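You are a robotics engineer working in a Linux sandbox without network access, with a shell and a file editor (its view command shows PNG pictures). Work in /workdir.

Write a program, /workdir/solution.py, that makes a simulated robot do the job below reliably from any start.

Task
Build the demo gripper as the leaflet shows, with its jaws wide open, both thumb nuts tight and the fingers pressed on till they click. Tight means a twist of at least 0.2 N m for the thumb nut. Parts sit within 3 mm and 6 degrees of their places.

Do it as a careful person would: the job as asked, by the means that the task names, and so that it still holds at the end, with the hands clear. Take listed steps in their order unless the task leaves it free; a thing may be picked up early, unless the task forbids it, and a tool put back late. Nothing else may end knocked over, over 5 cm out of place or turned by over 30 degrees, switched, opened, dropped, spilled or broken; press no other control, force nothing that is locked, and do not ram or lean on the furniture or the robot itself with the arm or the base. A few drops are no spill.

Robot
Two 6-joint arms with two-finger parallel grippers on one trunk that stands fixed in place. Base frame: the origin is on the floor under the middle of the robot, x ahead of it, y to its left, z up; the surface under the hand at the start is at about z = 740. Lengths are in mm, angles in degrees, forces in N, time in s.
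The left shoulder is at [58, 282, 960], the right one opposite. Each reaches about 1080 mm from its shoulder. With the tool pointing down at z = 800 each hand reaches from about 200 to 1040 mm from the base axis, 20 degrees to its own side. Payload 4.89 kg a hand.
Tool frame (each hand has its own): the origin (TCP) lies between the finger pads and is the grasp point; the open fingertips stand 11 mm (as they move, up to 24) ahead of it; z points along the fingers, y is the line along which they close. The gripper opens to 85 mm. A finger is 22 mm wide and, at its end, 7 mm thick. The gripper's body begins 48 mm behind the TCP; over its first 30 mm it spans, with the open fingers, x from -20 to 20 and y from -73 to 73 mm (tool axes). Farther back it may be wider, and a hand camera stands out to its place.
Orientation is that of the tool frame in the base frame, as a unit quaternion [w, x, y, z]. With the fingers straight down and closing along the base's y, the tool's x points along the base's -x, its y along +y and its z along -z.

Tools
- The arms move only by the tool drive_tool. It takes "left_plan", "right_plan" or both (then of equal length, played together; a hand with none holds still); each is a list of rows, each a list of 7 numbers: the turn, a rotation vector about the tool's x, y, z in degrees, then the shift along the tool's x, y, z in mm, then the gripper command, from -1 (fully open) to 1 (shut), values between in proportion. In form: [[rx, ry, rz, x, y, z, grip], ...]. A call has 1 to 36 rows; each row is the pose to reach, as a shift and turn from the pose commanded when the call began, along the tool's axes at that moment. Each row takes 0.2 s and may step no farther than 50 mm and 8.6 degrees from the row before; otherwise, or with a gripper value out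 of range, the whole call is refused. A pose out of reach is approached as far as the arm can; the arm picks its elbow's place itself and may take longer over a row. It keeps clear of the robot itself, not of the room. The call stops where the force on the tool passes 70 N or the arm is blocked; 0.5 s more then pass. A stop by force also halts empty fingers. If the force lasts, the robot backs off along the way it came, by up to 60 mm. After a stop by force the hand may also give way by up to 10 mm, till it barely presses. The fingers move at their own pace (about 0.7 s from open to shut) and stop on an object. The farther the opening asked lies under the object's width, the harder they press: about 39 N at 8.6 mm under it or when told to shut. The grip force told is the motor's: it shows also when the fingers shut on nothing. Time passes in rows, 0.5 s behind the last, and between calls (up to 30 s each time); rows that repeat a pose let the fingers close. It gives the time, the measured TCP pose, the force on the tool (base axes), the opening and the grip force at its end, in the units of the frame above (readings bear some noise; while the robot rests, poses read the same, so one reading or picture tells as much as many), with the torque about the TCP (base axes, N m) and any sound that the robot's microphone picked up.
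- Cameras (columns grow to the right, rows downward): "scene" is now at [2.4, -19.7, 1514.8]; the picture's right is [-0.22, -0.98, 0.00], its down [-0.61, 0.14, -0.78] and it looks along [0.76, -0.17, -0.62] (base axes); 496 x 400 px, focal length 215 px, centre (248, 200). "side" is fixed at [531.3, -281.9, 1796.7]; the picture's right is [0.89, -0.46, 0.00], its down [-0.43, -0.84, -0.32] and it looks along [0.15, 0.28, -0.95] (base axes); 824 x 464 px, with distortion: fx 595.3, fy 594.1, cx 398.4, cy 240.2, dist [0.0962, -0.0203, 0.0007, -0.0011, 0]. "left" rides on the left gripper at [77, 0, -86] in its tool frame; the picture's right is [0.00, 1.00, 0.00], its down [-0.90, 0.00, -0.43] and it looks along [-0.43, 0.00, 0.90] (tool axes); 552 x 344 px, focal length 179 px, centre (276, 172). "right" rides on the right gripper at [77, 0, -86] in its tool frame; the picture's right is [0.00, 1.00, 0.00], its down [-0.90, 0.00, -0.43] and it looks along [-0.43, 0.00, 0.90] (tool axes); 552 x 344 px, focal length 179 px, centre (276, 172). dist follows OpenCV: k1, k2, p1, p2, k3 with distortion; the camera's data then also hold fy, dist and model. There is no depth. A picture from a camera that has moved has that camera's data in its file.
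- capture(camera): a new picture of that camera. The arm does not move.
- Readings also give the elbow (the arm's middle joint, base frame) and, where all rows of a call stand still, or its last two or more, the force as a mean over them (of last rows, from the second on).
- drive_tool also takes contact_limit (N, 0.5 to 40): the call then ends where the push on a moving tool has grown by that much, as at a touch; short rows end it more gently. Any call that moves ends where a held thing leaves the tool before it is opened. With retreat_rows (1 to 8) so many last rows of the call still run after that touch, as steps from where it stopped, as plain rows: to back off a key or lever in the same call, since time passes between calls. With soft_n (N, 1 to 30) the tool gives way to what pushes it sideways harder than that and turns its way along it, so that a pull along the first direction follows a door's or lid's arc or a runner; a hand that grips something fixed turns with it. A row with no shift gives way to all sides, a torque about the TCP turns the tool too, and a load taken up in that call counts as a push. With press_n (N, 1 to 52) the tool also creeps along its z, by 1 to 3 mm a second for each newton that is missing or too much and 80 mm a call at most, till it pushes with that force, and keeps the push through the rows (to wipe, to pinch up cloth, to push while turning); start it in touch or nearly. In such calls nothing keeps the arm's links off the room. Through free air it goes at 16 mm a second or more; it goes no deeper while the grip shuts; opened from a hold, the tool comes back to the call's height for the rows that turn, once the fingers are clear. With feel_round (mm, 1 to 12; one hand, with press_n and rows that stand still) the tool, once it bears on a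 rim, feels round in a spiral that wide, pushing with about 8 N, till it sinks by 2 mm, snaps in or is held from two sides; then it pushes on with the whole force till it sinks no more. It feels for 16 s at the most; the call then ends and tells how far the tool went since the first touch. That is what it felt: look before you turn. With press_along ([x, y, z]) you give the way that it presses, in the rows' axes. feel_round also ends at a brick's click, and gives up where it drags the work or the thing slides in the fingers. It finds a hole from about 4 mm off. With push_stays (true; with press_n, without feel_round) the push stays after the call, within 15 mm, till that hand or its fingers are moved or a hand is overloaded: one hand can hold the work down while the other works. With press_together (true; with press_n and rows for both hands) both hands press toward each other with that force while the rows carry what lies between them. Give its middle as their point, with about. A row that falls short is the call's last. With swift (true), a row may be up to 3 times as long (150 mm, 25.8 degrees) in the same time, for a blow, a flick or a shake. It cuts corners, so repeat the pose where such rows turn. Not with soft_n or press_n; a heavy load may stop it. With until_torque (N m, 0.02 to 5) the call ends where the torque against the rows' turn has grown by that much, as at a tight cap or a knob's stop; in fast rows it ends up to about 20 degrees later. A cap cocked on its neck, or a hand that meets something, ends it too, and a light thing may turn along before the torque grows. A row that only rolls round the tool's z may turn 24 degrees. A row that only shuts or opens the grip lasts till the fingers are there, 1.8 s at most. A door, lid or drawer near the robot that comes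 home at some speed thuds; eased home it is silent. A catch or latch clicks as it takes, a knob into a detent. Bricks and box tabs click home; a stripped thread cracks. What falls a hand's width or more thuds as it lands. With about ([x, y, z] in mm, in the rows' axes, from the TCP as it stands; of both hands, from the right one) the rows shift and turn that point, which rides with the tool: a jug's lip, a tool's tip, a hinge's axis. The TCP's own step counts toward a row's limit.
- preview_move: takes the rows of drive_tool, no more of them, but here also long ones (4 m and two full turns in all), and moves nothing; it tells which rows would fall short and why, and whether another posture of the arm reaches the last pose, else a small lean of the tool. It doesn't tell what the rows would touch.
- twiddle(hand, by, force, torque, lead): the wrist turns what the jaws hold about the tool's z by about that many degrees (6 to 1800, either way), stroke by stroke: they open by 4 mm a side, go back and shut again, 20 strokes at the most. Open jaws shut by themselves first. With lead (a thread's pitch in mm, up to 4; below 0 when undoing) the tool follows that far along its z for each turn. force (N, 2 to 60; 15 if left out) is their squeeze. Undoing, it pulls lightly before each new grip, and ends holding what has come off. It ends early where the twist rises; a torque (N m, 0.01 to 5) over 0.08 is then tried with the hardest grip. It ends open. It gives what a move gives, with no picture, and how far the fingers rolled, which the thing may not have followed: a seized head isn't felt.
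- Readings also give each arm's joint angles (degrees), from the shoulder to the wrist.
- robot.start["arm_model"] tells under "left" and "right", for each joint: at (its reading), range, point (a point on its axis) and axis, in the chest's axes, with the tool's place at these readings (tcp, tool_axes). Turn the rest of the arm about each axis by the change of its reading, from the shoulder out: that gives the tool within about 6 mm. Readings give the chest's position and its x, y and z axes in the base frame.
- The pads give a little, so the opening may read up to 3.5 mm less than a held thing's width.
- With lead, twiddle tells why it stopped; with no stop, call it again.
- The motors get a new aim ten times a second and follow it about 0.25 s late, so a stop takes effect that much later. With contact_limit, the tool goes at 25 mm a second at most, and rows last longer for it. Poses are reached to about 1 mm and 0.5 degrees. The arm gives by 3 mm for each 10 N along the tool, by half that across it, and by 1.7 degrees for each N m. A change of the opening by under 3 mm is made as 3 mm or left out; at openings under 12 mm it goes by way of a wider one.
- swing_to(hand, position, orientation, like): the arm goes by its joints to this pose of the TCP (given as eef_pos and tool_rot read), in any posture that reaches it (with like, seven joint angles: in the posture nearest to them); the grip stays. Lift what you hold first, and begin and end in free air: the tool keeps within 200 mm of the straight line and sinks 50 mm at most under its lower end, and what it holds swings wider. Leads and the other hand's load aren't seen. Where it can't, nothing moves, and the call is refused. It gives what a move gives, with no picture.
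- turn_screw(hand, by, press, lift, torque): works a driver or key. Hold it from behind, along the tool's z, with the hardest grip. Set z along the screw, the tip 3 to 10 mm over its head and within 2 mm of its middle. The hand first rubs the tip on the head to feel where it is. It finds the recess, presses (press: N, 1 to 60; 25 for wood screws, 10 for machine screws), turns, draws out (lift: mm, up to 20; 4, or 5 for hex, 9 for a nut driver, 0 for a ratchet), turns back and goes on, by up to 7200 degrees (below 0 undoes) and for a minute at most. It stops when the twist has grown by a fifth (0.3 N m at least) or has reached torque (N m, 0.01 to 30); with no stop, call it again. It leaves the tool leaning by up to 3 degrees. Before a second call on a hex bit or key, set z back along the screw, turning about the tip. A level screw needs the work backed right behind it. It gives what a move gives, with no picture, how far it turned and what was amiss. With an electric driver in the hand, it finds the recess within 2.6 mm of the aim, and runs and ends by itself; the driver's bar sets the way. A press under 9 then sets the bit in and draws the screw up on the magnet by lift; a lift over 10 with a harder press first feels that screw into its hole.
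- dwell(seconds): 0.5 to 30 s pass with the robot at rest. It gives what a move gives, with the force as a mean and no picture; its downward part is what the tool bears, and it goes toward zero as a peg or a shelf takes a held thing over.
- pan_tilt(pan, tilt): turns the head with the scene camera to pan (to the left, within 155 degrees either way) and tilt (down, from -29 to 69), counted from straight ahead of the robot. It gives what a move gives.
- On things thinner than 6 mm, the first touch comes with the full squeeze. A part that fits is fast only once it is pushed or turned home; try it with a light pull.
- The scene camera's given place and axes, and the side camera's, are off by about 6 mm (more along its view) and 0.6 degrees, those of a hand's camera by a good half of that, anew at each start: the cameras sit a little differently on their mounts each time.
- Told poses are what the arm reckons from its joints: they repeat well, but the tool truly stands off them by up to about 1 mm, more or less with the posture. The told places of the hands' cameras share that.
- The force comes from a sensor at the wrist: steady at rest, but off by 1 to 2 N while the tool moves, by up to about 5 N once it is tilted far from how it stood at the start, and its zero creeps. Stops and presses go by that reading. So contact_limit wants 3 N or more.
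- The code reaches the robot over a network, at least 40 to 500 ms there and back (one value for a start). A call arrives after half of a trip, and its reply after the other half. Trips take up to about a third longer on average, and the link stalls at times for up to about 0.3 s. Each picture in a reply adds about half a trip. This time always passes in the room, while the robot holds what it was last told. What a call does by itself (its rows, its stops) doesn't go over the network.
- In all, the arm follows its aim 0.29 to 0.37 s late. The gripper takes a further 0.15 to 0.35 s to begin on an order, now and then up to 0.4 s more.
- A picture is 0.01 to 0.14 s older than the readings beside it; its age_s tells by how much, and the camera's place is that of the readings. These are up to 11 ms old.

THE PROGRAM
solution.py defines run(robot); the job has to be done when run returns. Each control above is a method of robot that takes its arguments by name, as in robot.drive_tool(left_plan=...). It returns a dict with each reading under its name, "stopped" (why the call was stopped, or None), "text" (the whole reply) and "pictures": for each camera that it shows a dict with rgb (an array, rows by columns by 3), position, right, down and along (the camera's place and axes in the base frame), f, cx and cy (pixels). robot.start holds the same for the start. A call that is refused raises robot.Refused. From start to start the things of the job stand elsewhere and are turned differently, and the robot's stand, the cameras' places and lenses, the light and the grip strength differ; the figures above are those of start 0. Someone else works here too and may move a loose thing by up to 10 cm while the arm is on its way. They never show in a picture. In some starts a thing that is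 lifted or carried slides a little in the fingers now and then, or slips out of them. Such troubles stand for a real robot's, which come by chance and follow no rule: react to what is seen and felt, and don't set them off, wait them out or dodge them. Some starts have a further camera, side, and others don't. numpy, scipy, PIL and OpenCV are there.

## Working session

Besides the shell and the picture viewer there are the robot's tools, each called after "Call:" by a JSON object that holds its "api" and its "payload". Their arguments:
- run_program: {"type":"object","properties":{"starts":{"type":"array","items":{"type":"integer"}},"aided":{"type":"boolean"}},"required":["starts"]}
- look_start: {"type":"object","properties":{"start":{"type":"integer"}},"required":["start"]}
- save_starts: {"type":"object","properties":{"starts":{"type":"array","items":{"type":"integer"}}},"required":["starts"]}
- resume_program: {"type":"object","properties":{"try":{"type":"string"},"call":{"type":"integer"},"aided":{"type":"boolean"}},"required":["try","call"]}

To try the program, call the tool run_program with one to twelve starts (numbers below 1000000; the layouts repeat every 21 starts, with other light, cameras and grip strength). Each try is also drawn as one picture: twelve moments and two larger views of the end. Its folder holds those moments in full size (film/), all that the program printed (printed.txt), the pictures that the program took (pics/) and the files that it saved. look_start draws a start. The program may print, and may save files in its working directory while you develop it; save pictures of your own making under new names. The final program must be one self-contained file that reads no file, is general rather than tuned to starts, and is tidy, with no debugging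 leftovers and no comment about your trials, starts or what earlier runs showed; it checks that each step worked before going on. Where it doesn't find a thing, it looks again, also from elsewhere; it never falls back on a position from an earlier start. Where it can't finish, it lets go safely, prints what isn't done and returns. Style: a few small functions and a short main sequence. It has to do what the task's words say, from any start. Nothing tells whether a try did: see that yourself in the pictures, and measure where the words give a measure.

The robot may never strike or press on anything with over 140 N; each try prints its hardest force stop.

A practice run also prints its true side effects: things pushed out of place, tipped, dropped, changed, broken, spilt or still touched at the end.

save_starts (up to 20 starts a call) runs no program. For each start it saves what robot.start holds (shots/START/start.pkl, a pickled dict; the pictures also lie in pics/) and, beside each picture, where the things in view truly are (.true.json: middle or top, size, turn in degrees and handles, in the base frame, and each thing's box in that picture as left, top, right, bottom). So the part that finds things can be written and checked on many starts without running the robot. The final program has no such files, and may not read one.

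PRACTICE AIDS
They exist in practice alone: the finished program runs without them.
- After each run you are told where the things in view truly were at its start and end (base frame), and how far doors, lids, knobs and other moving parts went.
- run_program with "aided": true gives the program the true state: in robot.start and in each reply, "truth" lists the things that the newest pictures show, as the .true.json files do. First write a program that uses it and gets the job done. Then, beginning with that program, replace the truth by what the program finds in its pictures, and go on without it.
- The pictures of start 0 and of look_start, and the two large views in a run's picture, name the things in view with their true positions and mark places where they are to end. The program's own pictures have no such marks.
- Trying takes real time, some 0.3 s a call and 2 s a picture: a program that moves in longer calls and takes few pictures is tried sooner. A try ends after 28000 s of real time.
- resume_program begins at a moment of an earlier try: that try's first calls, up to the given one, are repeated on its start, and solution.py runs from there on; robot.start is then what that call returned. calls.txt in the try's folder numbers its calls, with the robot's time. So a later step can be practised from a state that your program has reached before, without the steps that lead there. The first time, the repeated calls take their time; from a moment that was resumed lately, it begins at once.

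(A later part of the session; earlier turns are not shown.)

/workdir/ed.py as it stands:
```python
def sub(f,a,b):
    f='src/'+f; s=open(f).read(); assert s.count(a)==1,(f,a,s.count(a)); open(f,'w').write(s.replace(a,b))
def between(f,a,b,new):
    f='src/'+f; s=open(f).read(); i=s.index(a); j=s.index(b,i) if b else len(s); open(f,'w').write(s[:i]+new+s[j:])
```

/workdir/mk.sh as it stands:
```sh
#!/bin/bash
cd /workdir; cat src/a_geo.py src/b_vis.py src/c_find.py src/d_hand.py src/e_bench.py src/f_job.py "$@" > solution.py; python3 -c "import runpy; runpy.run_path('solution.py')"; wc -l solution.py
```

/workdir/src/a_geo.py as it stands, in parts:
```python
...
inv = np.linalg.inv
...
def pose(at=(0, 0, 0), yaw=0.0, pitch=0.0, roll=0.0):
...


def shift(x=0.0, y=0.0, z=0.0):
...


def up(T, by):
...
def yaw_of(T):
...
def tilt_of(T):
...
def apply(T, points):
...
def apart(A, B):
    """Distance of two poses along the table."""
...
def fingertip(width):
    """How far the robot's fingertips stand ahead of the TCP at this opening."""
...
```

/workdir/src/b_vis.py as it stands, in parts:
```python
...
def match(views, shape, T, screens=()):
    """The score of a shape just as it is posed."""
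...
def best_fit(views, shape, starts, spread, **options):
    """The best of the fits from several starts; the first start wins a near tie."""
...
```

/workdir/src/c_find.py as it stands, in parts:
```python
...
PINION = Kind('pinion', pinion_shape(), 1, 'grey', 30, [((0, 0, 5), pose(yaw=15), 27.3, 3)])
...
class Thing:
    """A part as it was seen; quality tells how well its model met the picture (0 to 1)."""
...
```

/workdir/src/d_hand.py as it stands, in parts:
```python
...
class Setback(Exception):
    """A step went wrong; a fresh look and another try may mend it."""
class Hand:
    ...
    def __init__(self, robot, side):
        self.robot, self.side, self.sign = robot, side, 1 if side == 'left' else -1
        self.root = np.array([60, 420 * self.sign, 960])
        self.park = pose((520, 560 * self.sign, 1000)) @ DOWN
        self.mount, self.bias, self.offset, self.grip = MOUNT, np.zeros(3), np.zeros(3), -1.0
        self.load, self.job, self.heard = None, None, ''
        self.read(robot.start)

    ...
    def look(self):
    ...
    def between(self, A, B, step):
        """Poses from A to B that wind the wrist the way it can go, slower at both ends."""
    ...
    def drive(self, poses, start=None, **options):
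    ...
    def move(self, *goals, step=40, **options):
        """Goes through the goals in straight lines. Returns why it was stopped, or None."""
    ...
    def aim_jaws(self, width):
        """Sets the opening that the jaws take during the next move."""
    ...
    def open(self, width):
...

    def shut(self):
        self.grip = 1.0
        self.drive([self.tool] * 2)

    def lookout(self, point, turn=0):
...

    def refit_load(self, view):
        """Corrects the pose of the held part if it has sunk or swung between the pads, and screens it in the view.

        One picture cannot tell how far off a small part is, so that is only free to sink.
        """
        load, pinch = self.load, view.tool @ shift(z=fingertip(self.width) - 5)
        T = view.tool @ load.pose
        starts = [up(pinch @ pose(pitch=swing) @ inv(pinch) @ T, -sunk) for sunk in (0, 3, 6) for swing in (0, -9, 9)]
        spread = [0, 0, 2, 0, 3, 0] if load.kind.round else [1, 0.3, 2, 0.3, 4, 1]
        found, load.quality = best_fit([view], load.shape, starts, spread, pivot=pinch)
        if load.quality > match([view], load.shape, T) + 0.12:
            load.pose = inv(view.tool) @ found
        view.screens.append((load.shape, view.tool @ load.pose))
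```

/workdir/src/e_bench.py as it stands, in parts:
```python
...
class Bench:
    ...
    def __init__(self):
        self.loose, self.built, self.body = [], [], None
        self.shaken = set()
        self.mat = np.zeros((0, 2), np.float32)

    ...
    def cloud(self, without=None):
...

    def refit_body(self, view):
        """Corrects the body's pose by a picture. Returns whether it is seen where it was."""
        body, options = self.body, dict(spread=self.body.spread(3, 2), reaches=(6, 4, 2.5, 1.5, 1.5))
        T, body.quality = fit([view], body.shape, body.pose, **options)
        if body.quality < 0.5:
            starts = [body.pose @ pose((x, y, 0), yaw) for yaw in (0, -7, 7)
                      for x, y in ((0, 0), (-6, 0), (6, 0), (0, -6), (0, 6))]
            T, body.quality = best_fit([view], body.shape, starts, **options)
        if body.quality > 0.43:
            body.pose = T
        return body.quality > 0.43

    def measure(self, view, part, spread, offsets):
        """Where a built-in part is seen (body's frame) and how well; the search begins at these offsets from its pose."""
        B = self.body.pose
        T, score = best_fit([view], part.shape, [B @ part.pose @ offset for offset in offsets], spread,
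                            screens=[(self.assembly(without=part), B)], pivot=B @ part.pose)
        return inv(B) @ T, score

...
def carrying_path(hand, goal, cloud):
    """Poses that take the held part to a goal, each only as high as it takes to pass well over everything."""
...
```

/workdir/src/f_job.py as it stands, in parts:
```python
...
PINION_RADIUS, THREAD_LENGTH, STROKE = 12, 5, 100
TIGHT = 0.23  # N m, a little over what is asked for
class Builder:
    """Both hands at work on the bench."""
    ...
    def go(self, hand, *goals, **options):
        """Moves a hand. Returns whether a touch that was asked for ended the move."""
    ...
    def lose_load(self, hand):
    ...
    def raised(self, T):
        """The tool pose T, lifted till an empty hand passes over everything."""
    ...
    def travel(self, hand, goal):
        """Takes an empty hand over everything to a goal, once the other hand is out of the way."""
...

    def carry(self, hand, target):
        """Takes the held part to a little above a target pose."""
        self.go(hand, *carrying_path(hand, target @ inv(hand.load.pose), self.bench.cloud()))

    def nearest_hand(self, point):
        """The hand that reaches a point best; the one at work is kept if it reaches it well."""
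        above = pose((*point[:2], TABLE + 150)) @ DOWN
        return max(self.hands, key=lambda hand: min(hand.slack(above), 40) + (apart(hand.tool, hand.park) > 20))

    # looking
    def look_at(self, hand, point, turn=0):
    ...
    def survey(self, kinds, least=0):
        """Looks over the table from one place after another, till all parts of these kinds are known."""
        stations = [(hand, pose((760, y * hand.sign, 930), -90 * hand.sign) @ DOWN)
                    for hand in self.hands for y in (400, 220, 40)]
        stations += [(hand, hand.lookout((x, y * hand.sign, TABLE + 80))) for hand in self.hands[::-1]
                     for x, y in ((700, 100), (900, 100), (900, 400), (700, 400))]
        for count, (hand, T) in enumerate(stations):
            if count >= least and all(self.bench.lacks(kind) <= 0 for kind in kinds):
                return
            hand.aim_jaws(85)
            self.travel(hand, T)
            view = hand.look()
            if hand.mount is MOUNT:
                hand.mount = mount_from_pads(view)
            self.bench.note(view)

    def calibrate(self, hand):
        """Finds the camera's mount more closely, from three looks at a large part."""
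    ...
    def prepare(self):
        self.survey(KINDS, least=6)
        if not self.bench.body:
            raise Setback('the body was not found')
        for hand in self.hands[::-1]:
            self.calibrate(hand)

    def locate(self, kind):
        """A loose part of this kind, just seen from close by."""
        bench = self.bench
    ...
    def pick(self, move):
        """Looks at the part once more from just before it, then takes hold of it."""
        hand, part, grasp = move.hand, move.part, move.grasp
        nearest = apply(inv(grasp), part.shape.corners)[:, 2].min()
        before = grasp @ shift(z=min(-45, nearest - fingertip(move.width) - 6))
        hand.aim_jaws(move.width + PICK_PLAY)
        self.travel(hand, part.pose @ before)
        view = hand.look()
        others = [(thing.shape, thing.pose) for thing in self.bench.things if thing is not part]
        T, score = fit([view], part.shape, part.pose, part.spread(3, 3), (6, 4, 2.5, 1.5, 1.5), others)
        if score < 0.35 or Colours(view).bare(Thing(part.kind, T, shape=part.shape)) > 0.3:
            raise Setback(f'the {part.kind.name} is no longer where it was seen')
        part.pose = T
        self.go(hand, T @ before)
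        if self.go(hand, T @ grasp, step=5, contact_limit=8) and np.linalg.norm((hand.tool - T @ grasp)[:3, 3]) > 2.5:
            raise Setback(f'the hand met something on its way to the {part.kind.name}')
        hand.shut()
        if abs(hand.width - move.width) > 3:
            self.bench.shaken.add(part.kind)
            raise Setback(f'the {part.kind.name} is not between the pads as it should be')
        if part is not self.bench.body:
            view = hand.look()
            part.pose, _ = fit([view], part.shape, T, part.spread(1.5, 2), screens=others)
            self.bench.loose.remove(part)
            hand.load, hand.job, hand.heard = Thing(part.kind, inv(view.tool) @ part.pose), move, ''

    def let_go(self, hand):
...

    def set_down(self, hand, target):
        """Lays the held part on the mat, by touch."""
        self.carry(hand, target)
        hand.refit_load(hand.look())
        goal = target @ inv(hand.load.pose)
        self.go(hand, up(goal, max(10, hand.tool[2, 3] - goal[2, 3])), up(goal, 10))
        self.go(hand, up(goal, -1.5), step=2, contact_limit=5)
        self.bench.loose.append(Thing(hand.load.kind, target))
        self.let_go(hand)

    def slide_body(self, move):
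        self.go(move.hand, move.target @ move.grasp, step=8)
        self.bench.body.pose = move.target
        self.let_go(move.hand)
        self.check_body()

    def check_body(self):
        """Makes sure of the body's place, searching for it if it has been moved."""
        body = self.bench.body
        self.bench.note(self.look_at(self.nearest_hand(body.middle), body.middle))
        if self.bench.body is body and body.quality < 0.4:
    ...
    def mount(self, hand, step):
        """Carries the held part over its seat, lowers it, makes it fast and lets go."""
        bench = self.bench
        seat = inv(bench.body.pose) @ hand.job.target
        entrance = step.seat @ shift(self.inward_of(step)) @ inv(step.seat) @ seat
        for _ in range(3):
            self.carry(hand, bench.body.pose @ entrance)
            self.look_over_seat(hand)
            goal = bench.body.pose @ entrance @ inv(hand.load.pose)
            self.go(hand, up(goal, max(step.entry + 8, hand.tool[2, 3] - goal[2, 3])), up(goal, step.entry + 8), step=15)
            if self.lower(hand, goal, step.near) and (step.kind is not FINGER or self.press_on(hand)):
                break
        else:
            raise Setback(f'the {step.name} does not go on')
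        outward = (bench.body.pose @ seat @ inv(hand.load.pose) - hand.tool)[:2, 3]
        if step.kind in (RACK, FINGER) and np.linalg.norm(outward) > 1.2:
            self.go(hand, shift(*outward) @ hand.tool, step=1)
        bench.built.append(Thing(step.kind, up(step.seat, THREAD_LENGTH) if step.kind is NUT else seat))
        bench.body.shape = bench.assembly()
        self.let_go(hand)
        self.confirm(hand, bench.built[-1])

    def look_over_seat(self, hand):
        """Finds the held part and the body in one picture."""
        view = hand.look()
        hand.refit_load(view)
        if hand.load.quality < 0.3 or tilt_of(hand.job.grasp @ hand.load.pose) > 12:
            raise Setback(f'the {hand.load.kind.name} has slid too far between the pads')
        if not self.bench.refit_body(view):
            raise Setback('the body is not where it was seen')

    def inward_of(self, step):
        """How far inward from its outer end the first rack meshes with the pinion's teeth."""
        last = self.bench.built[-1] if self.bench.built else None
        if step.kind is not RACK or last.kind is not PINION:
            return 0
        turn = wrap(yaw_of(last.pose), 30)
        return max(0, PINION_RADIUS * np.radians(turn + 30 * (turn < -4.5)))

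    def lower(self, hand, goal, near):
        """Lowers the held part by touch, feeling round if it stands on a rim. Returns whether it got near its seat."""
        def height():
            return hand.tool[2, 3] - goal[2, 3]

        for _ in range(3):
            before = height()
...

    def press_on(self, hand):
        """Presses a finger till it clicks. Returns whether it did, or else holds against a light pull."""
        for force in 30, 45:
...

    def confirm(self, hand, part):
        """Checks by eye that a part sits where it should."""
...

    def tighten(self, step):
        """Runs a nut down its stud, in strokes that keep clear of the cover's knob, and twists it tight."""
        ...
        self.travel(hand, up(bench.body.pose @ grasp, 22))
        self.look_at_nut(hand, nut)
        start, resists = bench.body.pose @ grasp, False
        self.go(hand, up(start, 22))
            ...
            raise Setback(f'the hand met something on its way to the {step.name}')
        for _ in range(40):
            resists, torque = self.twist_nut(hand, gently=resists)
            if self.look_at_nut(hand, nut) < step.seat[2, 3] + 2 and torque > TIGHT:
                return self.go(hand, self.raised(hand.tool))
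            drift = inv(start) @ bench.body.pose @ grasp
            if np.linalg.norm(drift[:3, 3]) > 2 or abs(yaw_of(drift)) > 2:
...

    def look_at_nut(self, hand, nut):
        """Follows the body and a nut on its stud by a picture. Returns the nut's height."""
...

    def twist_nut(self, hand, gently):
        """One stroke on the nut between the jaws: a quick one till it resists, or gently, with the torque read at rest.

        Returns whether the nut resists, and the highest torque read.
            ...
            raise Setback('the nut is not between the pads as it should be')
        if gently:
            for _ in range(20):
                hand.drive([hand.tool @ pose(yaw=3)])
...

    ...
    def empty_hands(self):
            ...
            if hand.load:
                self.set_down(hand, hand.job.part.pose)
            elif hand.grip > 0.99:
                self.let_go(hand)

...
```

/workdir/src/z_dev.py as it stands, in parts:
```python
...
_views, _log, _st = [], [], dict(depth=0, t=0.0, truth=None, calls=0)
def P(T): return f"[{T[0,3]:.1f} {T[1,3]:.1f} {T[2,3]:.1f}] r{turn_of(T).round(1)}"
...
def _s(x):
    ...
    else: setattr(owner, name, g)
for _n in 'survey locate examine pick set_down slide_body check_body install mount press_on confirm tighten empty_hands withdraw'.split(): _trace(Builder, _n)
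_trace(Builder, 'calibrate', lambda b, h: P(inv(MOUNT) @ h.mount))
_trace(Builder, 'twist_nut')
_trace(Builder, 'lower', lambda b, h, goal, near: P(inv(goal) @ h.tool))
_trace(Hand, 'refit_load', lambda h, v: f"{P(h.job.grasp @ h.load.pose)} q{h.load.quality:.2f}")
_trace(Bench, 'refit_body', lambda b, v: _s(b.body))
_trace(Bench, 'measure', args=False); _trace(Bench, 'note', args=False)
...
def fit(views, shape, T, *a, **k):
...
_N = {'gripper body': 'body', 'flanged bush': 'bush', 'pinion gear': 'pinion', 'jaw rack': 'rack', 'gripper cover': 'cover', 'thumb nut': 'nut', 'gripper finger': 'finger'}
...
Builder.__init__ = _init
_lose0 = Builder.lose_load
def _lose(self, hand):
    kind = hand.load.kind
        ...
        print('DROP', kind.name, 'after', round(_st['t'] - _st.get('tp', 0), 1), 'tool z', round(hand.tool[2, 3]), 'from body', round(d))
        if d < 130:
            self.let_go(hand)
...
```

View /workdir/v/s.png

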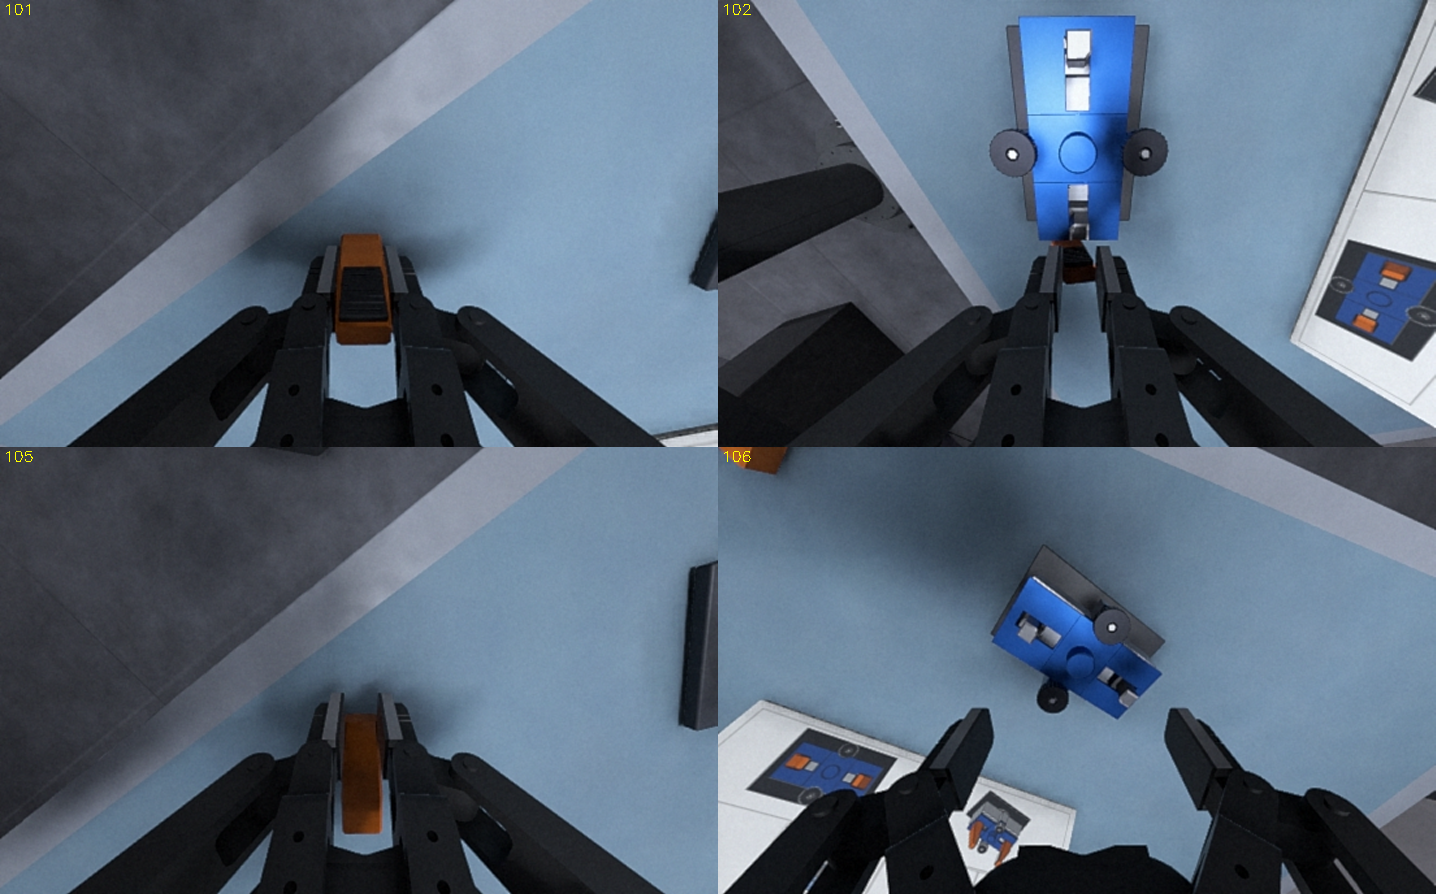

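```bash
cd /workdir && cp -r src src_v1 && python3 - <<'E'
from ed import *
# hand
sub('d_hand.py','''    def shut(self):
        self.grip = 1.0
        self.drive([self.tool] * 2)
''','''    def shut(self, width=0):
        self.aim_jaws(width)
        self.drive([self.tool] * 2)
''')
between('d_hand.py','    def refit_load',None,'''    def refit_load(self, view):
        """Follows the held part if it has sunk or swung between the pads, and screens it in the view.

        Returns whether it is still held much as it was taken. One picture cannot tell
        how far off a small part is, so that is only free to sink and swing.
        """
        load, pinch = self.load, view.tool @ shift(z=fingertip(self.width) - 5)
        T = view.tool @ load.pose
        starts = [up(pinch @ pose(pitch=swing) @ inv(pinch) @ T, -sunk)
                  for sunk in range(0, int(load.shape.radius), 3) for swing in (0, -9, 9)]
        spread = [0, 0, 2, 0, 3, 0] if load.kind.round else [1, 0.3, 2, 0.3, 4, 1]
        found, score = best_fit([view], load.shape, starts, spread, pivot=pinch)
        if score > match([view], load.shape, T) + 0.12:
            load.pose = inv(view.tool) @ found
        view.screens.append((load.shape, view.tool @ load.pose))
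        slide = self.job.grasp @ load.pose
        return (score > 0.3 and abs(self.width - self.held_width) < 1.5
                and tilt_of(slide) < 12 and np.linalg.norm(slide[:3, 3]) < 10)
''')
sub('d_hand.py',"self.load, self.job, self.heard = None, None, ''","self.load, self.job, self.held_width, self.heard = None, None, 0, ''")
sub('f_job.py',"hand.load, hand.job, hand.heard = Thing(part.kind, inv(view.tool) @ part.pose), move, ''",
 "hand.load = Thing(part.kind, inv(view.tool) @ part.pose)\n            hand.job, hand.held_width, hand.heard = move, hand.width, ''")
between('f_job.py','    def set_down','    def slide_body','''    def set_down(self, hand, target):
        """Lays the held part on the mat, by touch."""
        self.carry(hand, target)
        goal = target @ inv(hand.load.pose)
        self.go(hand, up(goal, max(10, hand.tool[2, 3] - goal[2, 3])), up(goal, 10))
        self.go(hand, up(goal, -1.5), step=2, contact_limit=5)
        self.bench.loose.append(Thing(hand.load.kind, target))
        self.let_go(hand)

    def put_back(self, hand):
        """Lays down a part that may hang anyhow from the pads: over everything, then straight down by touch."""
        kind, spot = hand.load.kind, hand.job.part.pose if hand.job.final else hand.job.target
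        goal = spot @ hand.job.grasp
        self.go(hand, *(up(self.raised(T), 1.5 * kind.shape.radius) for T in (hand.tool, goal)))
        self.go(hand, goal, step=4, contact_limit=4)
        self.bench.shaken.add(kind)
        self.bench.loose.append(Thing(kind, spot))
        self.let_go(hand)

''')
between('f_job.py','    def carry','    def nearest_hand','''    def carry(self, hand, target):
        """Takes the held part to a little above a target pose. Returns a picture from there."""
        self.go(hand, *carrying_path(hand, target @ inv(hand.load.pose), self.bench.cloud()))
        view = hand.look()
        if not hand.refit_load(view):
            raise Setback(f'the {hand.load.kind.name} has slid too far between the pads')
        return view

''')
sub('f_job.py','''            self.carry(hand, bench.body.pose @ entrance)
            self.look_over_seat(hand)
''','''            self.follow_body(self.carry(hand, bench.body.pose @ entrance))
''')
between('f_job.py','    def look_over_seat','    def inward_of','''    def follow_body(self, view):
        if not self.bench.refit_body(view):
            raise Setback('the body is not where it was seen')

''')
sub('f_job.py','''        view = hand.look()
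        if not self.bench.refit_body(view):
            raise Setback('the body is not where it was seen')
        nut.pose, _ = self.bench.measure(view,''','''        view = hand.look()
        self.follow_body(view)
        nut.pose, _ = self.bench.measure([view],''')
sub('f_job.py','self.lower(hand, goal, step.near)','self.lower(hand, goal, step)')
between('f_job.py','    def lower','    def press_on','''    def lower(self, hand, goal, step):
        """Lowers the held part by touch, feeling round if it stands on a rim. Returns whether it got near its seat."""
        def height():
            return hand.tool[2, 3] - goal[2, 3]

        for _ in range(3):
            before = height()
            if not self.go(hand, up(goal, -1.5), step=1.5, contact_limit=6) or height() < step.near:
                return True
            if before - height() < 0.7:
                break
        if height() > step.entry + 4:
            raise Setback(f'the {step.name} meets something too high above its seat')
        hand.drive([hand.tool] * 6, press_n=8, feel_round=3)
        return height() < step.near and apart(hand.tool, goal) < 5

''')
sub('f_job.py','''"""Presses a finger till it clicks. Returns whether it did, or else holds against a light pull."""''','''"""Presses a finger on. Returns whether it clicked."""''')
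between('f_job.py','    def confirm','    def tighten','''    def look_round(self):
        """Pictures of the body from four sides, which are kept to compare later ones with."""
        body = self.bench.body
        hand = self.nearest_hand(body.middle)
        views = [self.look_at(hand, body.middle, turn) for turn in (-135, -45, 45, 135)]
        self.follow_body(*views)
        self.bench.album = [(view, inv(body.pose) @ view.tool) for view in views]
        return views

    def confirm(self, part):
        """Checks by eye that a part sits where it should."""
        offsets = [pose(yaw=a) for a in (0, -10, 10)] if part.kind is PINION else [shift(z=z) for z in (0, 3, 6)]
        T, score = self.bench.measure(self.look_round(), part, part.spread(1, 4, 2, 2), offsets)
        error = inv(part.pose) @ T
        if score < 0.42 or np.linalg.norm(error[:3, 3]) > 2.5 or tilt_of(error) > 5:
            print(f'The {part.kind.name} does not seem to sit in its place: {score:.2f}.')
        if part.kind is PINION:
            part.pose = part.pose @ pose(yaw=yaw_of(error))

''')
sub('f_job.py','self.confirm(hand, bench.built[-1])','self.confirm(bench.built[-1])')
sub('f_job.py','''    def follow_body(self, view):
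        if not self.bench.refit_body(view):''','''    def follow_body(self, *views):
        if not self.bench.refit_body(*views):''')
sub('e_bench.py','def refit_body(self, view):\n        """Corrects the body\'s pose by a picture.','def refit_body(self, *views):\n        """Corrects the body\'s pose by pictures.')
sub('e_bench.py','fit([view], body.shape, body.pose, **options)','fit(views, body.shape, body.pose, **options)')
sub('e_bench.py','best_fit([view], body.shape, starts, **options)','best_fit(views, body.shape, starts, **options)')
sub('e_bench.py','def measure(self, view, part','def measure(self, views, part')
sub('e_bench.py','best_fit([view], part.shape, [B','best_fit(views, part.shape, [B')
sub('e_bench.py','self.shaken = set()','self.shaken, self.album = set(), []')
sub('f_job.py','''        self.let_go(move.hand)
        self.check_body()
''','''        self.let_go(move.hand)
        self.check_body()
        self.look_round()
''')
sub('f_job.py','''            self.calibrate(hand)

''','''            self.calibrate(hand)
        self.look_round()

''')
sub('f_job.py','self.set_down(hand, hand.job.part.pose)','self.put_back(hand)')
sub('f_job.py','elif hand.grip > 0.99:','elif hand.grip > 0.45:')
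sub('f_job.py','''        self.look_at_nut(hand, nut)
        start, resists''','''        free_strokes = (self.look_at_nut(hand, nut) - step.seat[2, 3]) * 360 / STROKE
        start, resists''')
sub('f_job.py','''        for _ in range(40):
            resists, torque = self.twist_nut(hand, gently=resists)
            if self.look_at_nut(hand, nut) < step.seat[2, 3] + 2 and torque > TIGHT:
                return self.go(hand, self.raised(hand.tool))
''','''        for stroke in range(40):
            resists, torque = self.twist_nut(hand, firmly=resists or stroke >= free_strokes, slowly=resists)
            if self.look_at_nut(hand, nut) < step.seat[2, 3] + 2 and torque > TIGHT:
                return self.look_round()
''')
sub('f_job.py','''    def twist_nut(self, hand, gently):
        """One stroke on the nut between the jaws: a quick one till it resists, or gently, with the torque read at rest.
''','''    def twist_nut(self, hand, firmly, slowly):
        """One stroke on the nut between the jaws: a quick one till it resists, or a slow one with the torque read at rest.
''')
sub('f_job.py','''        hand.shut()
        if abs(hand.width - 25) > 3:''','''        hand.shut(0 if firmly else 20)
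        if abs(hand.width - 25) > 3:''')
sub('f_job.py','''        if gently:
            for _ in range(20):''','''        if slowly:
            for _ in range(16):''')
# dev
sub('z_dev.py',"lambda b, h, goal, near","lambda b, h, goal, step")
sub('z_dev.py','''lambda h, v: f"{P(h.job.grasp @ h.load.pose)} q{h.load.quality:.2f}"''','''lambda h, v: f"{P(h.job.grasp @ h.load.pose)} w{h.width}"''')
sub('z_dev.py',"lambda b, v: _s(b.body)","lambda b, *v: _s(b.body)")
sub('z_dev.py',"set_down slide_body","set_down put_back look_round slide_body")
between('z_dev.py',"        if d < 130:","        raise\nBuilder.lose_load","")
E
cat > src/y_drop.py <<'E'

# dev: drop parts on purpose near the body and record pictures
import random as _rnd
_carry0 = Builder.carry
def _carry(self, hand, target):
    if 'k' not in _st:
        _rnd.seed(int(np.asarray(self.robot.start['pictures']['left']['rgb']).sum())); _st['k'] = _rnd.choice([0, 1, 2, 3, 4, 5, 6, 7, 8, 1, 3]); _st['n'] = 0
        print('drop step', _st['k'])
    if not hand.job.final or len(self.bench.built) != _st['k']: return _carry0(self, hand, target)
    goal = target @ inv(hand.load.pose); path = carrying_path(hand, goal, self.bench.cloud()); kind = hand.load.kind
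    poses = [T for A, B in zip((hand.tool, *path), path) for T in hand.between(A, B, 40)]
    d = _rnd.uniform(0, 55); i = next(i for i, T in enumerate(poses) if apart(T, goal) <= d + 1e-6)
    poses[i] = shift(_rnd.uniform(-4, 4), _rnd.uniform(-4, 4)) @ poses[i]
    hand.move(*poses[:i + 1]); hand.open(hand.width + 6); hand.load = None
    B = self.bench.body.pose; first = len(_views)
    for view, T in self.bench.album:
        view.hand.aim_jaws(85); self.travel(view.hand, B @ T); view.hand.look(); _views[-1]['tag'] = ('drop', kind.name, view.n)
    c = {tuple(t['centre']): t for v in _views[first:] for t in v['truth'] if _N.get(t['name']) == kind.name}
    c = [(apply(inv(B), t['centre']).round().tolist(), t['tilt']) for t in c.values()]
    print('dropped', kind.name, round(d), c); _st['n'] += 1
    known = [apply(p.pose, p.shape.middle) for p in self.bench.built if p.kind is kind]
    on = [x for x, t in c if abs(x[0]) < 85 and abs(x[1]) < 60 and all(np.linalg.norm(x - m) > 4 for m in known)]
    if on or _st['n'] > 3: raise _Done
    hand.load = Thing(kind, np.eye(4)); self.lose_load(hand)
class _Done(Exception): pass
Builder.carry = _carry
Builder.tighten = lambda self, step: None
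_run1 = run
def run(robot):
    try: _run1(robot)
    except _Done: pass
E
./mk.sh src/z_dev.py src/y_drop.py
```

```text
1569 solution.py
```

Call:
{"api": "run_program", "payload": {"starts": [57,58,59,60,61,62,63,64,65,66,67,68], "aided": true}}

```text
start 57: the program ran to its end; ended at 283 s after 119 calls; force stops 0; side effects: none; picture: runs/015_start57/film.png
truly, at the start (base frame, mm): gripper body middle [798.0, -79.0, 779.0], turned -13.0 degrees; flanged bush middle [703.0, 97.0, 746.0], turned -59.0 degrees; pinion gear middle [727.0, 395.0, 745.0], turned 106.0 degrees; jaw rack middle [730.0, 259.0, 759.0], turned 3.0 degrees; jaw rack middle [646.0, 283.0, 759.0], turned 79.0 degrees; gripper cover middle [955.0, 342.0, 750.0], turned 174.0 degrees; thumb nut middle [638.0, -111.0, 747.0], turned -158.0 degrees; gripper finger middle [609.0, -185.0, 771.0], turned -129.0 degrees; thumb nut middle [675.0, -279.0, 747.0], turned -20.0 degrees; gripper finger middle [943.0, 20.0, 771.0], turned -20.0 degrees
truly, at the end (base frame, mm): gripper body middle [798.0, -79.0, 779.0], turned -13.0 degrees; flanged bush middle [798.0, -78.0, 792.0], turned -72.0 degrees; pinion gear middle [798.0, -78.0, 793.0], turned 48.0 degrees; jaw rack middle [730.0, 259.0, 759.0], turned 3.0 degrees; jaw rack middle [812.0, -84.0, 799.0], turned 132.0 degrees; gripper cover middle [955.0, 342.0, 750.0], turned 174.0 degrees; thumb nut middle [638.0, -111.0, 747.0], turned -158.0 degrees; gripper finger middle [609.0, -185.0, 771.0], turned -129.0 degrees; thumb nut middle [675.0, -279.0, 747.0], turned -20.0 degrees; gripper finger middle [943.0, 20.0, 771.0], turned -20.0 degrees; leaflet middle [1121.0, 1.0, 873.0], turned -83.0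 degrees
drop step 2
dropped rack 27 [([142.0, -313.0, 19.0], 0), ([-14.0, 3.0, 59.0], 85)]
robot time 282.6 calls 119 picks 3 cpu 28

start 58: the program ran to its end; ended at 691 s after 288 calls; force stops 0; side effects: none; picture: runs/015_start58/film.png
truly, at the start (base frame, mm): gripper body middle [857.0, 12.0, 779.0], turned -2.0 degrees; flanged bush middle [695.0, 88.0, 746.0], turned -93.0 degrees; pinion gear middle [818.0, 317.0, 745.0], turned 57.0 degrees; jaw rack middle [701.0, 213.0, 759.0], turned 168.0 degrees; jaw rack middle [868.0, 134.0, 759.0], turned -94.0 degrees; gripper cover middle [1002.0, 203.0, 750.0], turned -87.0 degrees; thumb nut middle [682.0, -223.0, 747.0], turned 154.0 degrees; gripper finger middle [810.0, -146.0, 771.0], turned -134.0 degrees; thumb nut middle [981.0, -49.0, 747.0], turned 18.0 degrees; gripper finger middle [676.0, -57.0, 771.0], turned -135.0 degrees
truly, at the end (base frame, mm): gripper body middle [798.0, -29.0, 779.0], turned -2.0 degrees; flanged bush middle [798.0, -29.0, 792.0], turned -110.0 degrees; pinion gear middle [798.0, -28.0, 793.0], turned -1.0 degrees; jaw rack middle [822.0, -22.0, 802.0], turned 178.0 degrees; jaw rack middle [774.0, -35.0, 802.0], turned -2.0 degrees; gripper cover middle [766.0, 42.0, 785.0], turned -43.0 degrees; thumb nut middle [682.0, -223.0, 747.0], turned 154.0 degrees; gripper finger middle [810.0, -146.0, 771.0], turned -134.0 degrees; thumb nut middle [981.0, -49.0, 747.0], turned 18.0 degrees; gripper finger middle [676.0, -57.0, 771.0], turned -135.0 degrees
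drop step 4
Setback: the rack has slid too far between the pads
dropped cover 42 [([35.0, -70.0, 45.0], 32)]
DROP cover after 24.0 tool z 895 from body 1
Setback: the cover slipped out of the left hand
Setback: the cover is no longer where it was seen
Setback: the cover is no longer where it was seen
Setback: the cover is no longer where it was seen
Setback: the cover is no longer where it was seen
Not done: fitting the cover, fitting the first thumb nut, tightening the first thumb nut, fitting the second thumb nut, tightening the second thumb nut, fitting the first finger, fitting the second finger
robot time 691.0 calls 288 picks 8 cpu 72

start 59: the program ran to its end; ended at 212 s after 81 calls; force stops 0; side effects: none; picture: runs/015_start59/film.png
truly, at the start (base frame, mm): gripper body middle [755.0, -12.0, 779.0], turned 77.0 degrees; flanged bush middle [785.0, 181.0, 746.0], turned -27.0 degrees; pinion gear middle [621.0, 65.0, 745.0], turned 71.0 degrees; jaw rack middle [741.0, 266.0, 759.0], turned -99.0 degrees; jaw rack middle [625.0, 185.0, 759.0], turned -60.0 degrees; gripper cover middle [901.0, 276.0, 750.0], turned 76.0 degrees; thumb nut middle [630.0, 12.0, 747.0], turned 51.0 degrees; gripper finger middle [928.0, 170.0, 771.0], turned -80.0 degrees; thumb nut middle [872.0, -130.0, 747.0], turned -18.0 degrees; gripper finger middle [814.0, -132.0, 771.0], turned -39.0 degrees
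truly, at the end (base frame, mm): gripper body middle [755.0, -12.0, 779.0], turned 77.0 degrees; flanged bush middle [755.0, -13.0, 792.0], turned -41.0 degrees; pinion gear middle [755.0, -13.0, 793.0], turned 79.0 degrees; jaw rack middle [741.0, 266.0, 759.0], turned -99.0 degrees; jaw rack middle [625.0, 185.0, 759.0], turned -60.0 degrees; gripper cover middle [901.0, 276.0, 750.0], turned 76.0 degrees; thumb nut middle [630.0, 12.0, 747.0], turned 51.0 degrees; gripper finger middle [928.0, 170.0, 771.0], turned -80.0 degrees; thumb nut middle [872.0, -130.0, 747.0], turned -18.0 degrees; gripper finger middle [814.0, -132.0, 771.0], turned -39.0 degrees; leaflet middle [1091.0, 55.0, 873.0], turned -93.0 degrees
drop step 1
dropped pinion 0 [([-1.0, -1.0, 53.0], 0)]
robot time 211.5 calls 81 picks 2 cpu 23

start 60: the program ran to its end; ended at 188 s after 78 calls; force stops 0; side effects: none; picture: runs/015_start60/film.png
truly, at the start (base frame, mm): gripper body middle [812.0, 7.0, 779.0], turned -98.0 degrees; flanged bush middle [788.0, 242.0, 746.0], turned -100.0 degrees; pinion gear middle [889.0, 248.0, 745.0], turned 118.0 degrees; jaw rack middle [695.0, 233.0, 759.0], turned 163.0 degrees; jaw rack middle [964.0, -74.0, 759.0], turned 161.0 degrees; gripper cover middle [956.0, 91.0, 750.0], turned -71.0 degrees; thumb nut middle [773.0, 196.0, 747.0], turned 130.0 degrees; gripper finger middle [671.0, -179.0, 771.0], turned -101.0 degrees; thumb nut middle [687.0, -124.0, 747.0], turned 137.0 degrees; gripper finger middle [888.0, -238.0, 771.0], turned -134.0 degrees
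truly, at the end (base frame, mm): gripper body middle [812.0, 7.0, 779.0], turned -98.0 degrees; flanged bush middle [812.0, 8.0, 792.0], turned -123.0 degrees; pinion gear middle [821.0, 39.0, 789.0], turned 113.0 degrees; jaw rack middle [695.0, 233.0, 759.0], turned 163.0 degrees; jaw rack middle [964.0, -74.0, 759.0], turned 161.0 degrees; gripper cover middle [956.0, 91.0, 750.0], turned -71.0 degrees; thumb nut middle [773.0, 196.0, 747.0], turned 130.0 degrees; gripper finger middle [671.0, -179.0, 771.0], turned -101.0 degrees; thumb nut middle [687.0, -124.0, 747.0], turned 137.0 degrees; gripper finger middle [888.0, -238.0, 771.0], turned -134.0 degrees; leaflet middle [1146.0, -26.0, 873.0], turned -86.0 degrees
drop step 1
dropped pinion 40 [([32.0, -5.0, 49.0], 0)]
robot time 187.8 calls 78 picks 2 cpu 21

start 61: the program ran to its end; ended at 306 s after 136 calls; force stops 0; side effects: none; picture: runs/015_start61/film.png
truly, at the start (base frame, mm): gripper body middle [720.0, -25.0, 779.0], turned 109.0 degrees; flanged bush middle [741.0, 97.0, 746.0], turned -96.0 degrees; pinion gear middle [753.0, 210.0, 745.0], turned 132.0 degrees; jaw rack middle [923.0, 29.0, 759.0], turned -40.0 degrees; jaw rack middle [834.0, 104.0, 759.0], turned -86.0 degrees; gripper cover middle [958.0, 216.0, 750.0], turned -164.0 degrees; thumb nut middle [825.0, -304.0, 747.0], turned -117.0 degrees; gripper finger middle [817.0, -487.0, 771.0], turned -131.0 degrees; thumb nut middle [972.0, -314.0, 747.0], turned 96.0 degrees; gripper finger middle [711.0, -351.0, 771.0], turned 120.0 degrees
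truly, at the end (base frame, mm): gripper body middle [720.0, -25.0, 779.0], turned 109.0 degrees; flanged bush middle [719.0, -25.0, 792.0], turned -137.0 degrees; pinion gear middle [719.0, -25.0, 794.0], turned 108.0 degrees; jaw rack middle [734.0, -46.0, 802.0], turned 108.0 degrees; jaw rack middle [714.0, 3.0, 817.0], turned -83.0 degrees; gripper cover middle [958.0, 216.0, 750.0], turned -164.0 degrees; thumb nut middle [825.0, -304.0, 747.0], turned -117.0 degrees; gripper finger middle [817.0, -487.0, 771.0], turned -131.0 degrees; thumb nut middle [972.0, -314.0, 747.0], turned 96.0 degrees; gripper finger middle [711.0, -351.0, 771.0], turned 120.0 degrees
drop step 3
dropped rack 14 [([-25.0, -7.0, 62.0], 0), ([28.0, -4.0, 77.0], 1)]
robot time 306.2 calls 136 picks 5 cpu 30

start 62: the program ran to its end; ended at 1257 s after 500 calls; force stops 0; side effects: gripper finger0 on the floor; picture: runs/015_start62/film.png
truly, at the start (base frame, mm): gripper body middle [856.0, 52.0, 779.0], turned -63.0 degrees; flanged bush middle [1011.0, 39.0, 746.0], turned 3.0 degrees; pinion gear middle [784.0, 181.0, 745.0], turned 97.0 degrees; jaw rack middle [964.0, 244.0, 759.0], turned -16.0 degrees; jaw rack middle [820.0, 248.0, 759.0], turned -157.0 degrees; gripper cover middle [895.0, 411.0, 750.0], turned -71.0 degrees; thumb nut middle [850.0, -221.0, 747.0], turned -143.0 degrees; gripper finger middle [983.0, -209.0, 771.0], turned 34.0 degrees; thumb nut middle [913.0, -300.0, 747.0], turned 41.0 degrees; gripper finger middle [954.0, -130.0, 771.0], turned -95.0 degrees
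truly, at the end (base frame, mm): gripper body middle [819.0, 60.0, 779.0], turned -62.0 degrees; flanged bush middle [819.0, 60.0, 792.0], turned -14.0 degrees; pinion gear middle [819.0, 61.0, 793.0], turned 119.0 degrees; jaw rack middle [801.0, 79.0, 802.0], turned -63.0 degrees; jaw rack middle [836.0, 43.0, 802.0], turned 118.0 degrees; gripper cover middle [818.0, 60.0, 809.0], turned -62.0 degrees; thumb nut middle [851.0, 78.0, 818.0], turned -110.0 degrees; gripper finger middle [532.0, 165.0, 11.0], turned 24.0 degrees; thumb nut middle [786.0, 43.0, 818.0], turned 69.0 degrees; gripper finger middle [814.0, 12.0, 835.0], turned 100.0 degrees; leaflet middle [1204.0, -23.0, 873.0], turned -107.0 degrees
drop step 7
dropped finger 52 [([-153.0, 40.0, 10.0], 109), ([-232.0, -30.0, 31.0], 0)]
DROP finger after 31.0 tool z 998 from body 690
Setback: the finger slipped out of the right hand
dropped finger 13 [([226.0, 207.0, -729.0], 93), ([-43.0, 129.0, 10.0], 109)]
DROP finger after 25.0 tool z 897 from body 1
Setback: the finger slipped out of the left hand
dropped finger 14 [([225.0, 207.0, -729.0], 93), ([-46.0, 142.0, 12.0], 85)]
DROP finger after 25.7 tool z 897 from body 1
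Setback: the finger slipped out of the left hand
dropped finger 34 [([226.0, 206.0, -729.0], 93), ([-41.0, 28.0, 95.0], 0)]
robot time 1256.4 calls 500 picks 21 cpu 99

start 63: the program ran to its end; ended at 199 s after 71 calls; force stops 0; side effects: none; picture: runs/015_start63/film.png
truly, at the start (base frame, mm): gripper body middle [687.0, -35.0, 779.0], turned -111.0 degrees; flanged bush middle [933.0, -61.0, 746.0], turned 104.0 degrees; pinion gear middle [656.0, 256.0, 745.0], turned 140.0 degrees; jaw rack middle [652.0, 122.0, 759.0], turned -132.0 degrees; jaw rack middle [829.0, -32.0, 759.0], turned -114.0 degrees; gripper cover middle [802.0, 221.0, 750.0], turned -169.0 degrees; thumb nut middle [880.0, -184.0, 747.0], turned 82.0 degrees; gripper finger middle [827.0, -120.0, 771.0], turned 160.0 degrees; thumb nut middle [756.0, -340.0, 747.0], turned 36.0 degrees; gripper finger middle [875.0, 50.0, 771.0], turned 141.0 degrees
truly, at the end (base frame, mm): gripper body middle [687.0, -35.0, 779.0], turned -111.0 degrees; flanged bush middle [692.0, -47.0, 792.0], turned 106.0 degrees; pinion gear middle [656.0, 256.0, 745.0], turned 140.0 degrees; jaw rack middle [652.0, 122.0, 759.0], turned -132.0 degrees; jaw rack middle [829.0, -32.0, 759.0], turned -114.0 degrees; gripper cover middle [802.0, 221.0, 750.0], turned -169.0 degrees; thumb nut middle [880.0, -184.0, 747.0], turned 82.0 degrees; gripper finger middle [827.0, -120.0, 771.0], turned 160.0 degrees; thumb nut middle [756.0, -340.0, 747.0], turned 36.0 degrees; gripper finger middle [875.0, 50.0, 771.0], turned 141.0 degrees; leaflet middle [1113.0, -105.0, 873.0], turned -103.0 degrees
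drop step 0
dropped bush 29 [([-9.0, -9.0, 52.0], 0)]
robot time 198.6 calls 71 picks 2 cpu 22

start 64: the program ran to its end; ended at 401 s after 155 calls; force stops 0; side effects: none; picture: runs/015_start64/film.png
truly, at the start (base frame, mm): gripper body middle [865.0, -63.0, 779.0], turned -11.0 degrees; flanged bush middle [725.0, -35.0, 746.0], turned -16.0 degrees; pinion gear middle [717.0, 184.0, 745.0], turned 124.0 degrees; jaw rack middle [702.0, -140.0, 759.0], turned 115.0 degrees; jaw rack middle [843.0, 76.0, 759.0], turned 28.0 degrees; gripper cover middle [984.0, 265.0, 750.0], turned -23.0 degrees; thumb nut middle [695.0, -258.0, 747.0], turned 94.0 degrees; gripper finger middle [640.0, 7.0, 771.0], turned 93.0 degrees; thumb nut middle [818.0, -200.0, 747.0], turned -13.0 degrees; gripper finger middle [893.0, -238.0, 771.0], turned 89.0 degrees
truly, at the end (base frame, mm): gripper body middle [827.0, -82.0, 779.0], turned -11.0 degrees; flanged bush middle [827.0, -82.0, 792.0], turned 6.0 degrees; pinion gear middle [828.0, -82.0, 794.0], turned 152.0 degrees; jaw rack middle [851.0, -79.0, 802.0], turned 169.0 degrees; jaw rack middle [808.0, -74.0, 807.0], turned -32.0 degrees; gripper cover middle [984.0, 265.0, 750.0], turned -23.0 degrees; thumb nut middle [695.0, -258.0, 747.0], turned 94.0 degrees; gripper finger middle [640.0, 7.0, 771.0], turned 93.0 degrees; thumb nut middle [818.0, -200.0, 747.0], turned -13.0 degrees; gripper finger middle [893.0, -238.0, 771.0], turned 89.0 degrees; leaflet middle [1131.0, -59.0, 873.0], turned -83.0 degrees
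drop step 3
Setback: the rack is no longer where it was seen
dropped rack 12 [([-24.0, -8.0, 62.0], 0), ([20.0, -5.0, 67.0], 26)]
robot time 400.6 calls 155 picks 5 cpu 34

start 65: the program ran to its end; ended at 265 s after 101 calls; force stops 0; side effects: none; picture: runs/015_start65/film.png
truly, at the start (base frame, mm): gripper body middle [832.0, -114.0, 779.0], turned -109.0 degrees; flanged bush middle [715.0, -116.0, 746.0], turned -126.0 degrees; pinion gear middle [623.0, 71.0, 745.0], turned -122.0 degrees; jaw rack middle [672.0, 194.0, 759.0], turned -3.0 degrees; jaw rack middle [729.0, 61.0, 759.0], turned -84.0 degrees; gripper cover middle [951.0, 107.0, 750.0], turned 62.0 degrees; thumb nut middle [947.0, -283.0, 747.0], turned -163.0 degrees; gripper finger middle [771.0, -294.0, 771.0], turned -132.0 degrees; thumb nut middle [729.0, -224.0, 747.0], turned -93.0 degrees; gripper finger middle [773.0, -372.0, 771.0], turned 101.0 degrees
truly, at the end (base frame, mm): gripper body middle [832.0, -114.0, 779.0], turned -109.0 degrees; flanged bush middle [832.0, -114.0, 792.0], turned -134.0 degrees; pinion gear middle [832.0, -114.0, 793.0], turned -148.0 degrees; jaw rack middle [672.0, 194.0, 759.0], turned -3.0 degrees; jaw rack middle [827.0, -132.0, 806.0], turned 55.0 degrees; gripper cover middle [951.0, 107.0, 750.0], turned 62.0 degrees; thumb nut middle [947.0, -283.0, 747.0], turned -163.0 degrees; gripper finger middle [771.0, -294.0, 771.0], turned -132.0 degrees; thumb nut middle [729.0, -224.0, 747.0], turned -93.0 degrees; gripper finger middle [773.0, -372.0, 771.0], turned 101.0 degrees; leaflet middle [1138.0, -236.0, 873.0], turned -92.0 degrees
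drop step 2
dropped rack 11 [([237.0, 253.0, 19.0], 0), ([-19.0, -2.0, 66.0], 6)]
robot time 264.6 calls 101 picks 3 cpu 25

start 66: the program ran to its end; ended at 595 s after 231 calls; force stops 0; side effects: none; picture: runs/015_start66/film.png
truly, at the start (base frame, mm): gripper body middle [864.0, -106.0, 779.0], turned 0.0 degrees; flanged bush middle [808.0, 4.0, 746.0], turned 152.0 degrees; pinion gear middle [645.0, 76.0, 745.0], turned -22.0 degrees; jaw rack middle [676.0, 254.0, 759.0], turned -139.0 degrees; jaw rack middle [722.0, -52.0, 759.0], turned 110.0 degrees; gripper cover middle [785.0, 117.0, 750.0], turned 130.0 degrees; thumb nut middle [653.0, -73.0, 747.0], turned -151.0 degrees; gripper finger middle [725.0, -288.0, 771.0], turned -15.0 degrees; thumb nut middle [719.0, -137.0, 747.0], turned -109.0 degrees; gripper finger middle [873.0, -321.0, 771.0], turned -39.0 degrees
truly, at the end (base frame, mm): gripper body middle [845.0, -146.0, 779.0], turned 0.0 degrees; flanged bush middle [844.0, -146.0, 792.0], turned 151.0 degrees; pinion gear middle [845.0, -147.0, 793.0], turned 0.0 degrees; jaw rack middle [869.0, -140.0, 802.0], turned 180.0 degrees; jaw rack middle [821.0, -153.0, 802.0], turned 0.0 degrees; gripper cover middle [845.0, -147.0, 809.0], turned 180.0 degrees; thumb nut middle [819.0, -159.0, 812.0], turned -149.0 degrees; gripper finger middle [725.0, -288.0, 771.0], turned -15.0 degrees; thumb nut middle [845.0, -109.0, 818.0], turned -80.0 degrees; gripper finger middle [873.0, -321.0, 771.0], turned -39.0 degrees; leaflet middle [1129.0, -12.0, 873.0], turned -89.0 degrees
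drop step 6
dropped nut 6 [([-26.0, -13.0, 72.0], 180), ([-0.0, 37.0, 78.0], 0)]
robot time 594.8 calls 231 picks 9 cpu 46

start 67: the program ran to its end; ended at 222 s after 80 calls; force stops 0; side effects: none; picture: runs/015_start67/film.png
truly, at the start (base frame, mm): gripper body middle [799.0, -13.0, 779.0], turned -76.0 degrees; flanged bush middle [705.0, -76.0, 746.0], turned 64.0 degrees; pinion gear middle [746.0, 287.0, 745.0], turned 75.0 degrees; jaw rack middle [748.0, 121.0, 759.0], turned -35.0 degrees; jaw rack middle [635.0, -94.0, 759.0], turned 142.0 degrees; gripper cover middle [928.0, 231.0, 750.0], turned -24.0 degrees; thumb nut middle [802.0, -173.0, 747.0], turned 129.0 degrees; gripper finger middle [722.0, -267.0, 771.0], turned 27.0 degrees; thumb nut middle [837.0, -228.0, 747.0], turned 38.0 degrees; gripper finger middle [902.0, 5.0, 771.0], turned 55.0 degrees
truly, at the end (base frame, mm): gripper body middle [799.0, -13.0, 779.0], turned -76.0 degrees; flanged bush middle [799.0, -13.0, 792.0], turned 63.0 degrees; pinion gear middle [793.0, 23.0, 789.0], turned 53.0 degrees; jaw rack middle [748.0, 121.0, 759.0], turned -35.0 degrees; jaw rack middle [635.0, -94.0, 759.0], turned 142.0 degrees; gripper cover middle [928.0, 231.0, 750.0], turned -24.0 degrees; thumb nut middle [802.0, -173.0, 747.0], turned 129.0 degrees; gripper finger middle [722.0, -267.0, 771.0], turned 27.0 degrees; thumb nut middle [837.0, -228.0, 747.0], turned 38.0 degrees; gripper finger middle [902.0, 5.0, 771.0], turned 55.0 degrees; leaflet middle [1051.0, -101.0, 873.0], turned -95.0 degrees
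drop step 1
dropped pinion 40 [([37.0, -5.0, 49.0], 0)]
robot time 221.3 calls 80 picks 2 cpu 23

start 68: the program ran to its end; ended at 212 s after 84 calls; force stops 0; side effects: none; picture: runs/015_start68/film.png
truly, at the start (base frame, mm): gripper body middle [815.0, -53.0, 779.0], turned -140.0 degrees; flanged bush middle [730.0, 281.0, 746.0], turned 70.0 degrees; pinion gear middle [835.0, 159.0, 745.0], turned -89.0 degrees; jaw rack middle [983.0, 111.0, 759.0], turned -80.0 degrees; jaw rack middle [681.0, 241.0, 759.0], turned 79.0 degrees; gripper cover middle [878.0, 368.0, 750.0], turned -151.0 degrees; thumb nut middle [766.0, 223.0, 747.0], turned 171.0 degrees; gripper finger middle [696.0, -253.0, 771.0], turned -161.0 degrees; thumb nut middle [660.0, 145.0, 747.0], turned 94.0 degrees; gripper finger middle [627.0, -76.0, 771.0], turned 7.0 degrees
truly, at the end (base frame, mm): gripper body middle [815.0, -53.0, 779.0], turned -140.0 degrees; flanged bush middle [815.0, -53.0, 792.0], turned 50.0 degrees; pinion gear middle [814.0, -39.0, 797.0], turned -136.0 degrees; jaw rack middle [983.0, 111.0, 759.0], turned -80.0 degrees; jaw rack middle [681.0, 241.0, 759.0], turned 79.0 degrees; gripper cover middle [878.0, 368.0, 750.0], turned -151.0 degrees; thumb nut middle [766.0, 223.0, 747.0], turned 171.0 degrees; gripper finger middle [696.0, -253.0, 771.0], turned -161.0 degrees; thumb nut middle [660.0, 145.0, 747.0], turned 94.0 degrees; gripper finger middle [627.0, -76.0, 771.0], turned 7.0 degrees; leaflet middle [1138.0, -34.0, 873.0], turned -92.0 degrees
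drop step 1
dropped pinion 20 [([10.0, 11.0, 57.0], 47)]
robot time 211.4 calls 84 picks 2 cpu 23
```

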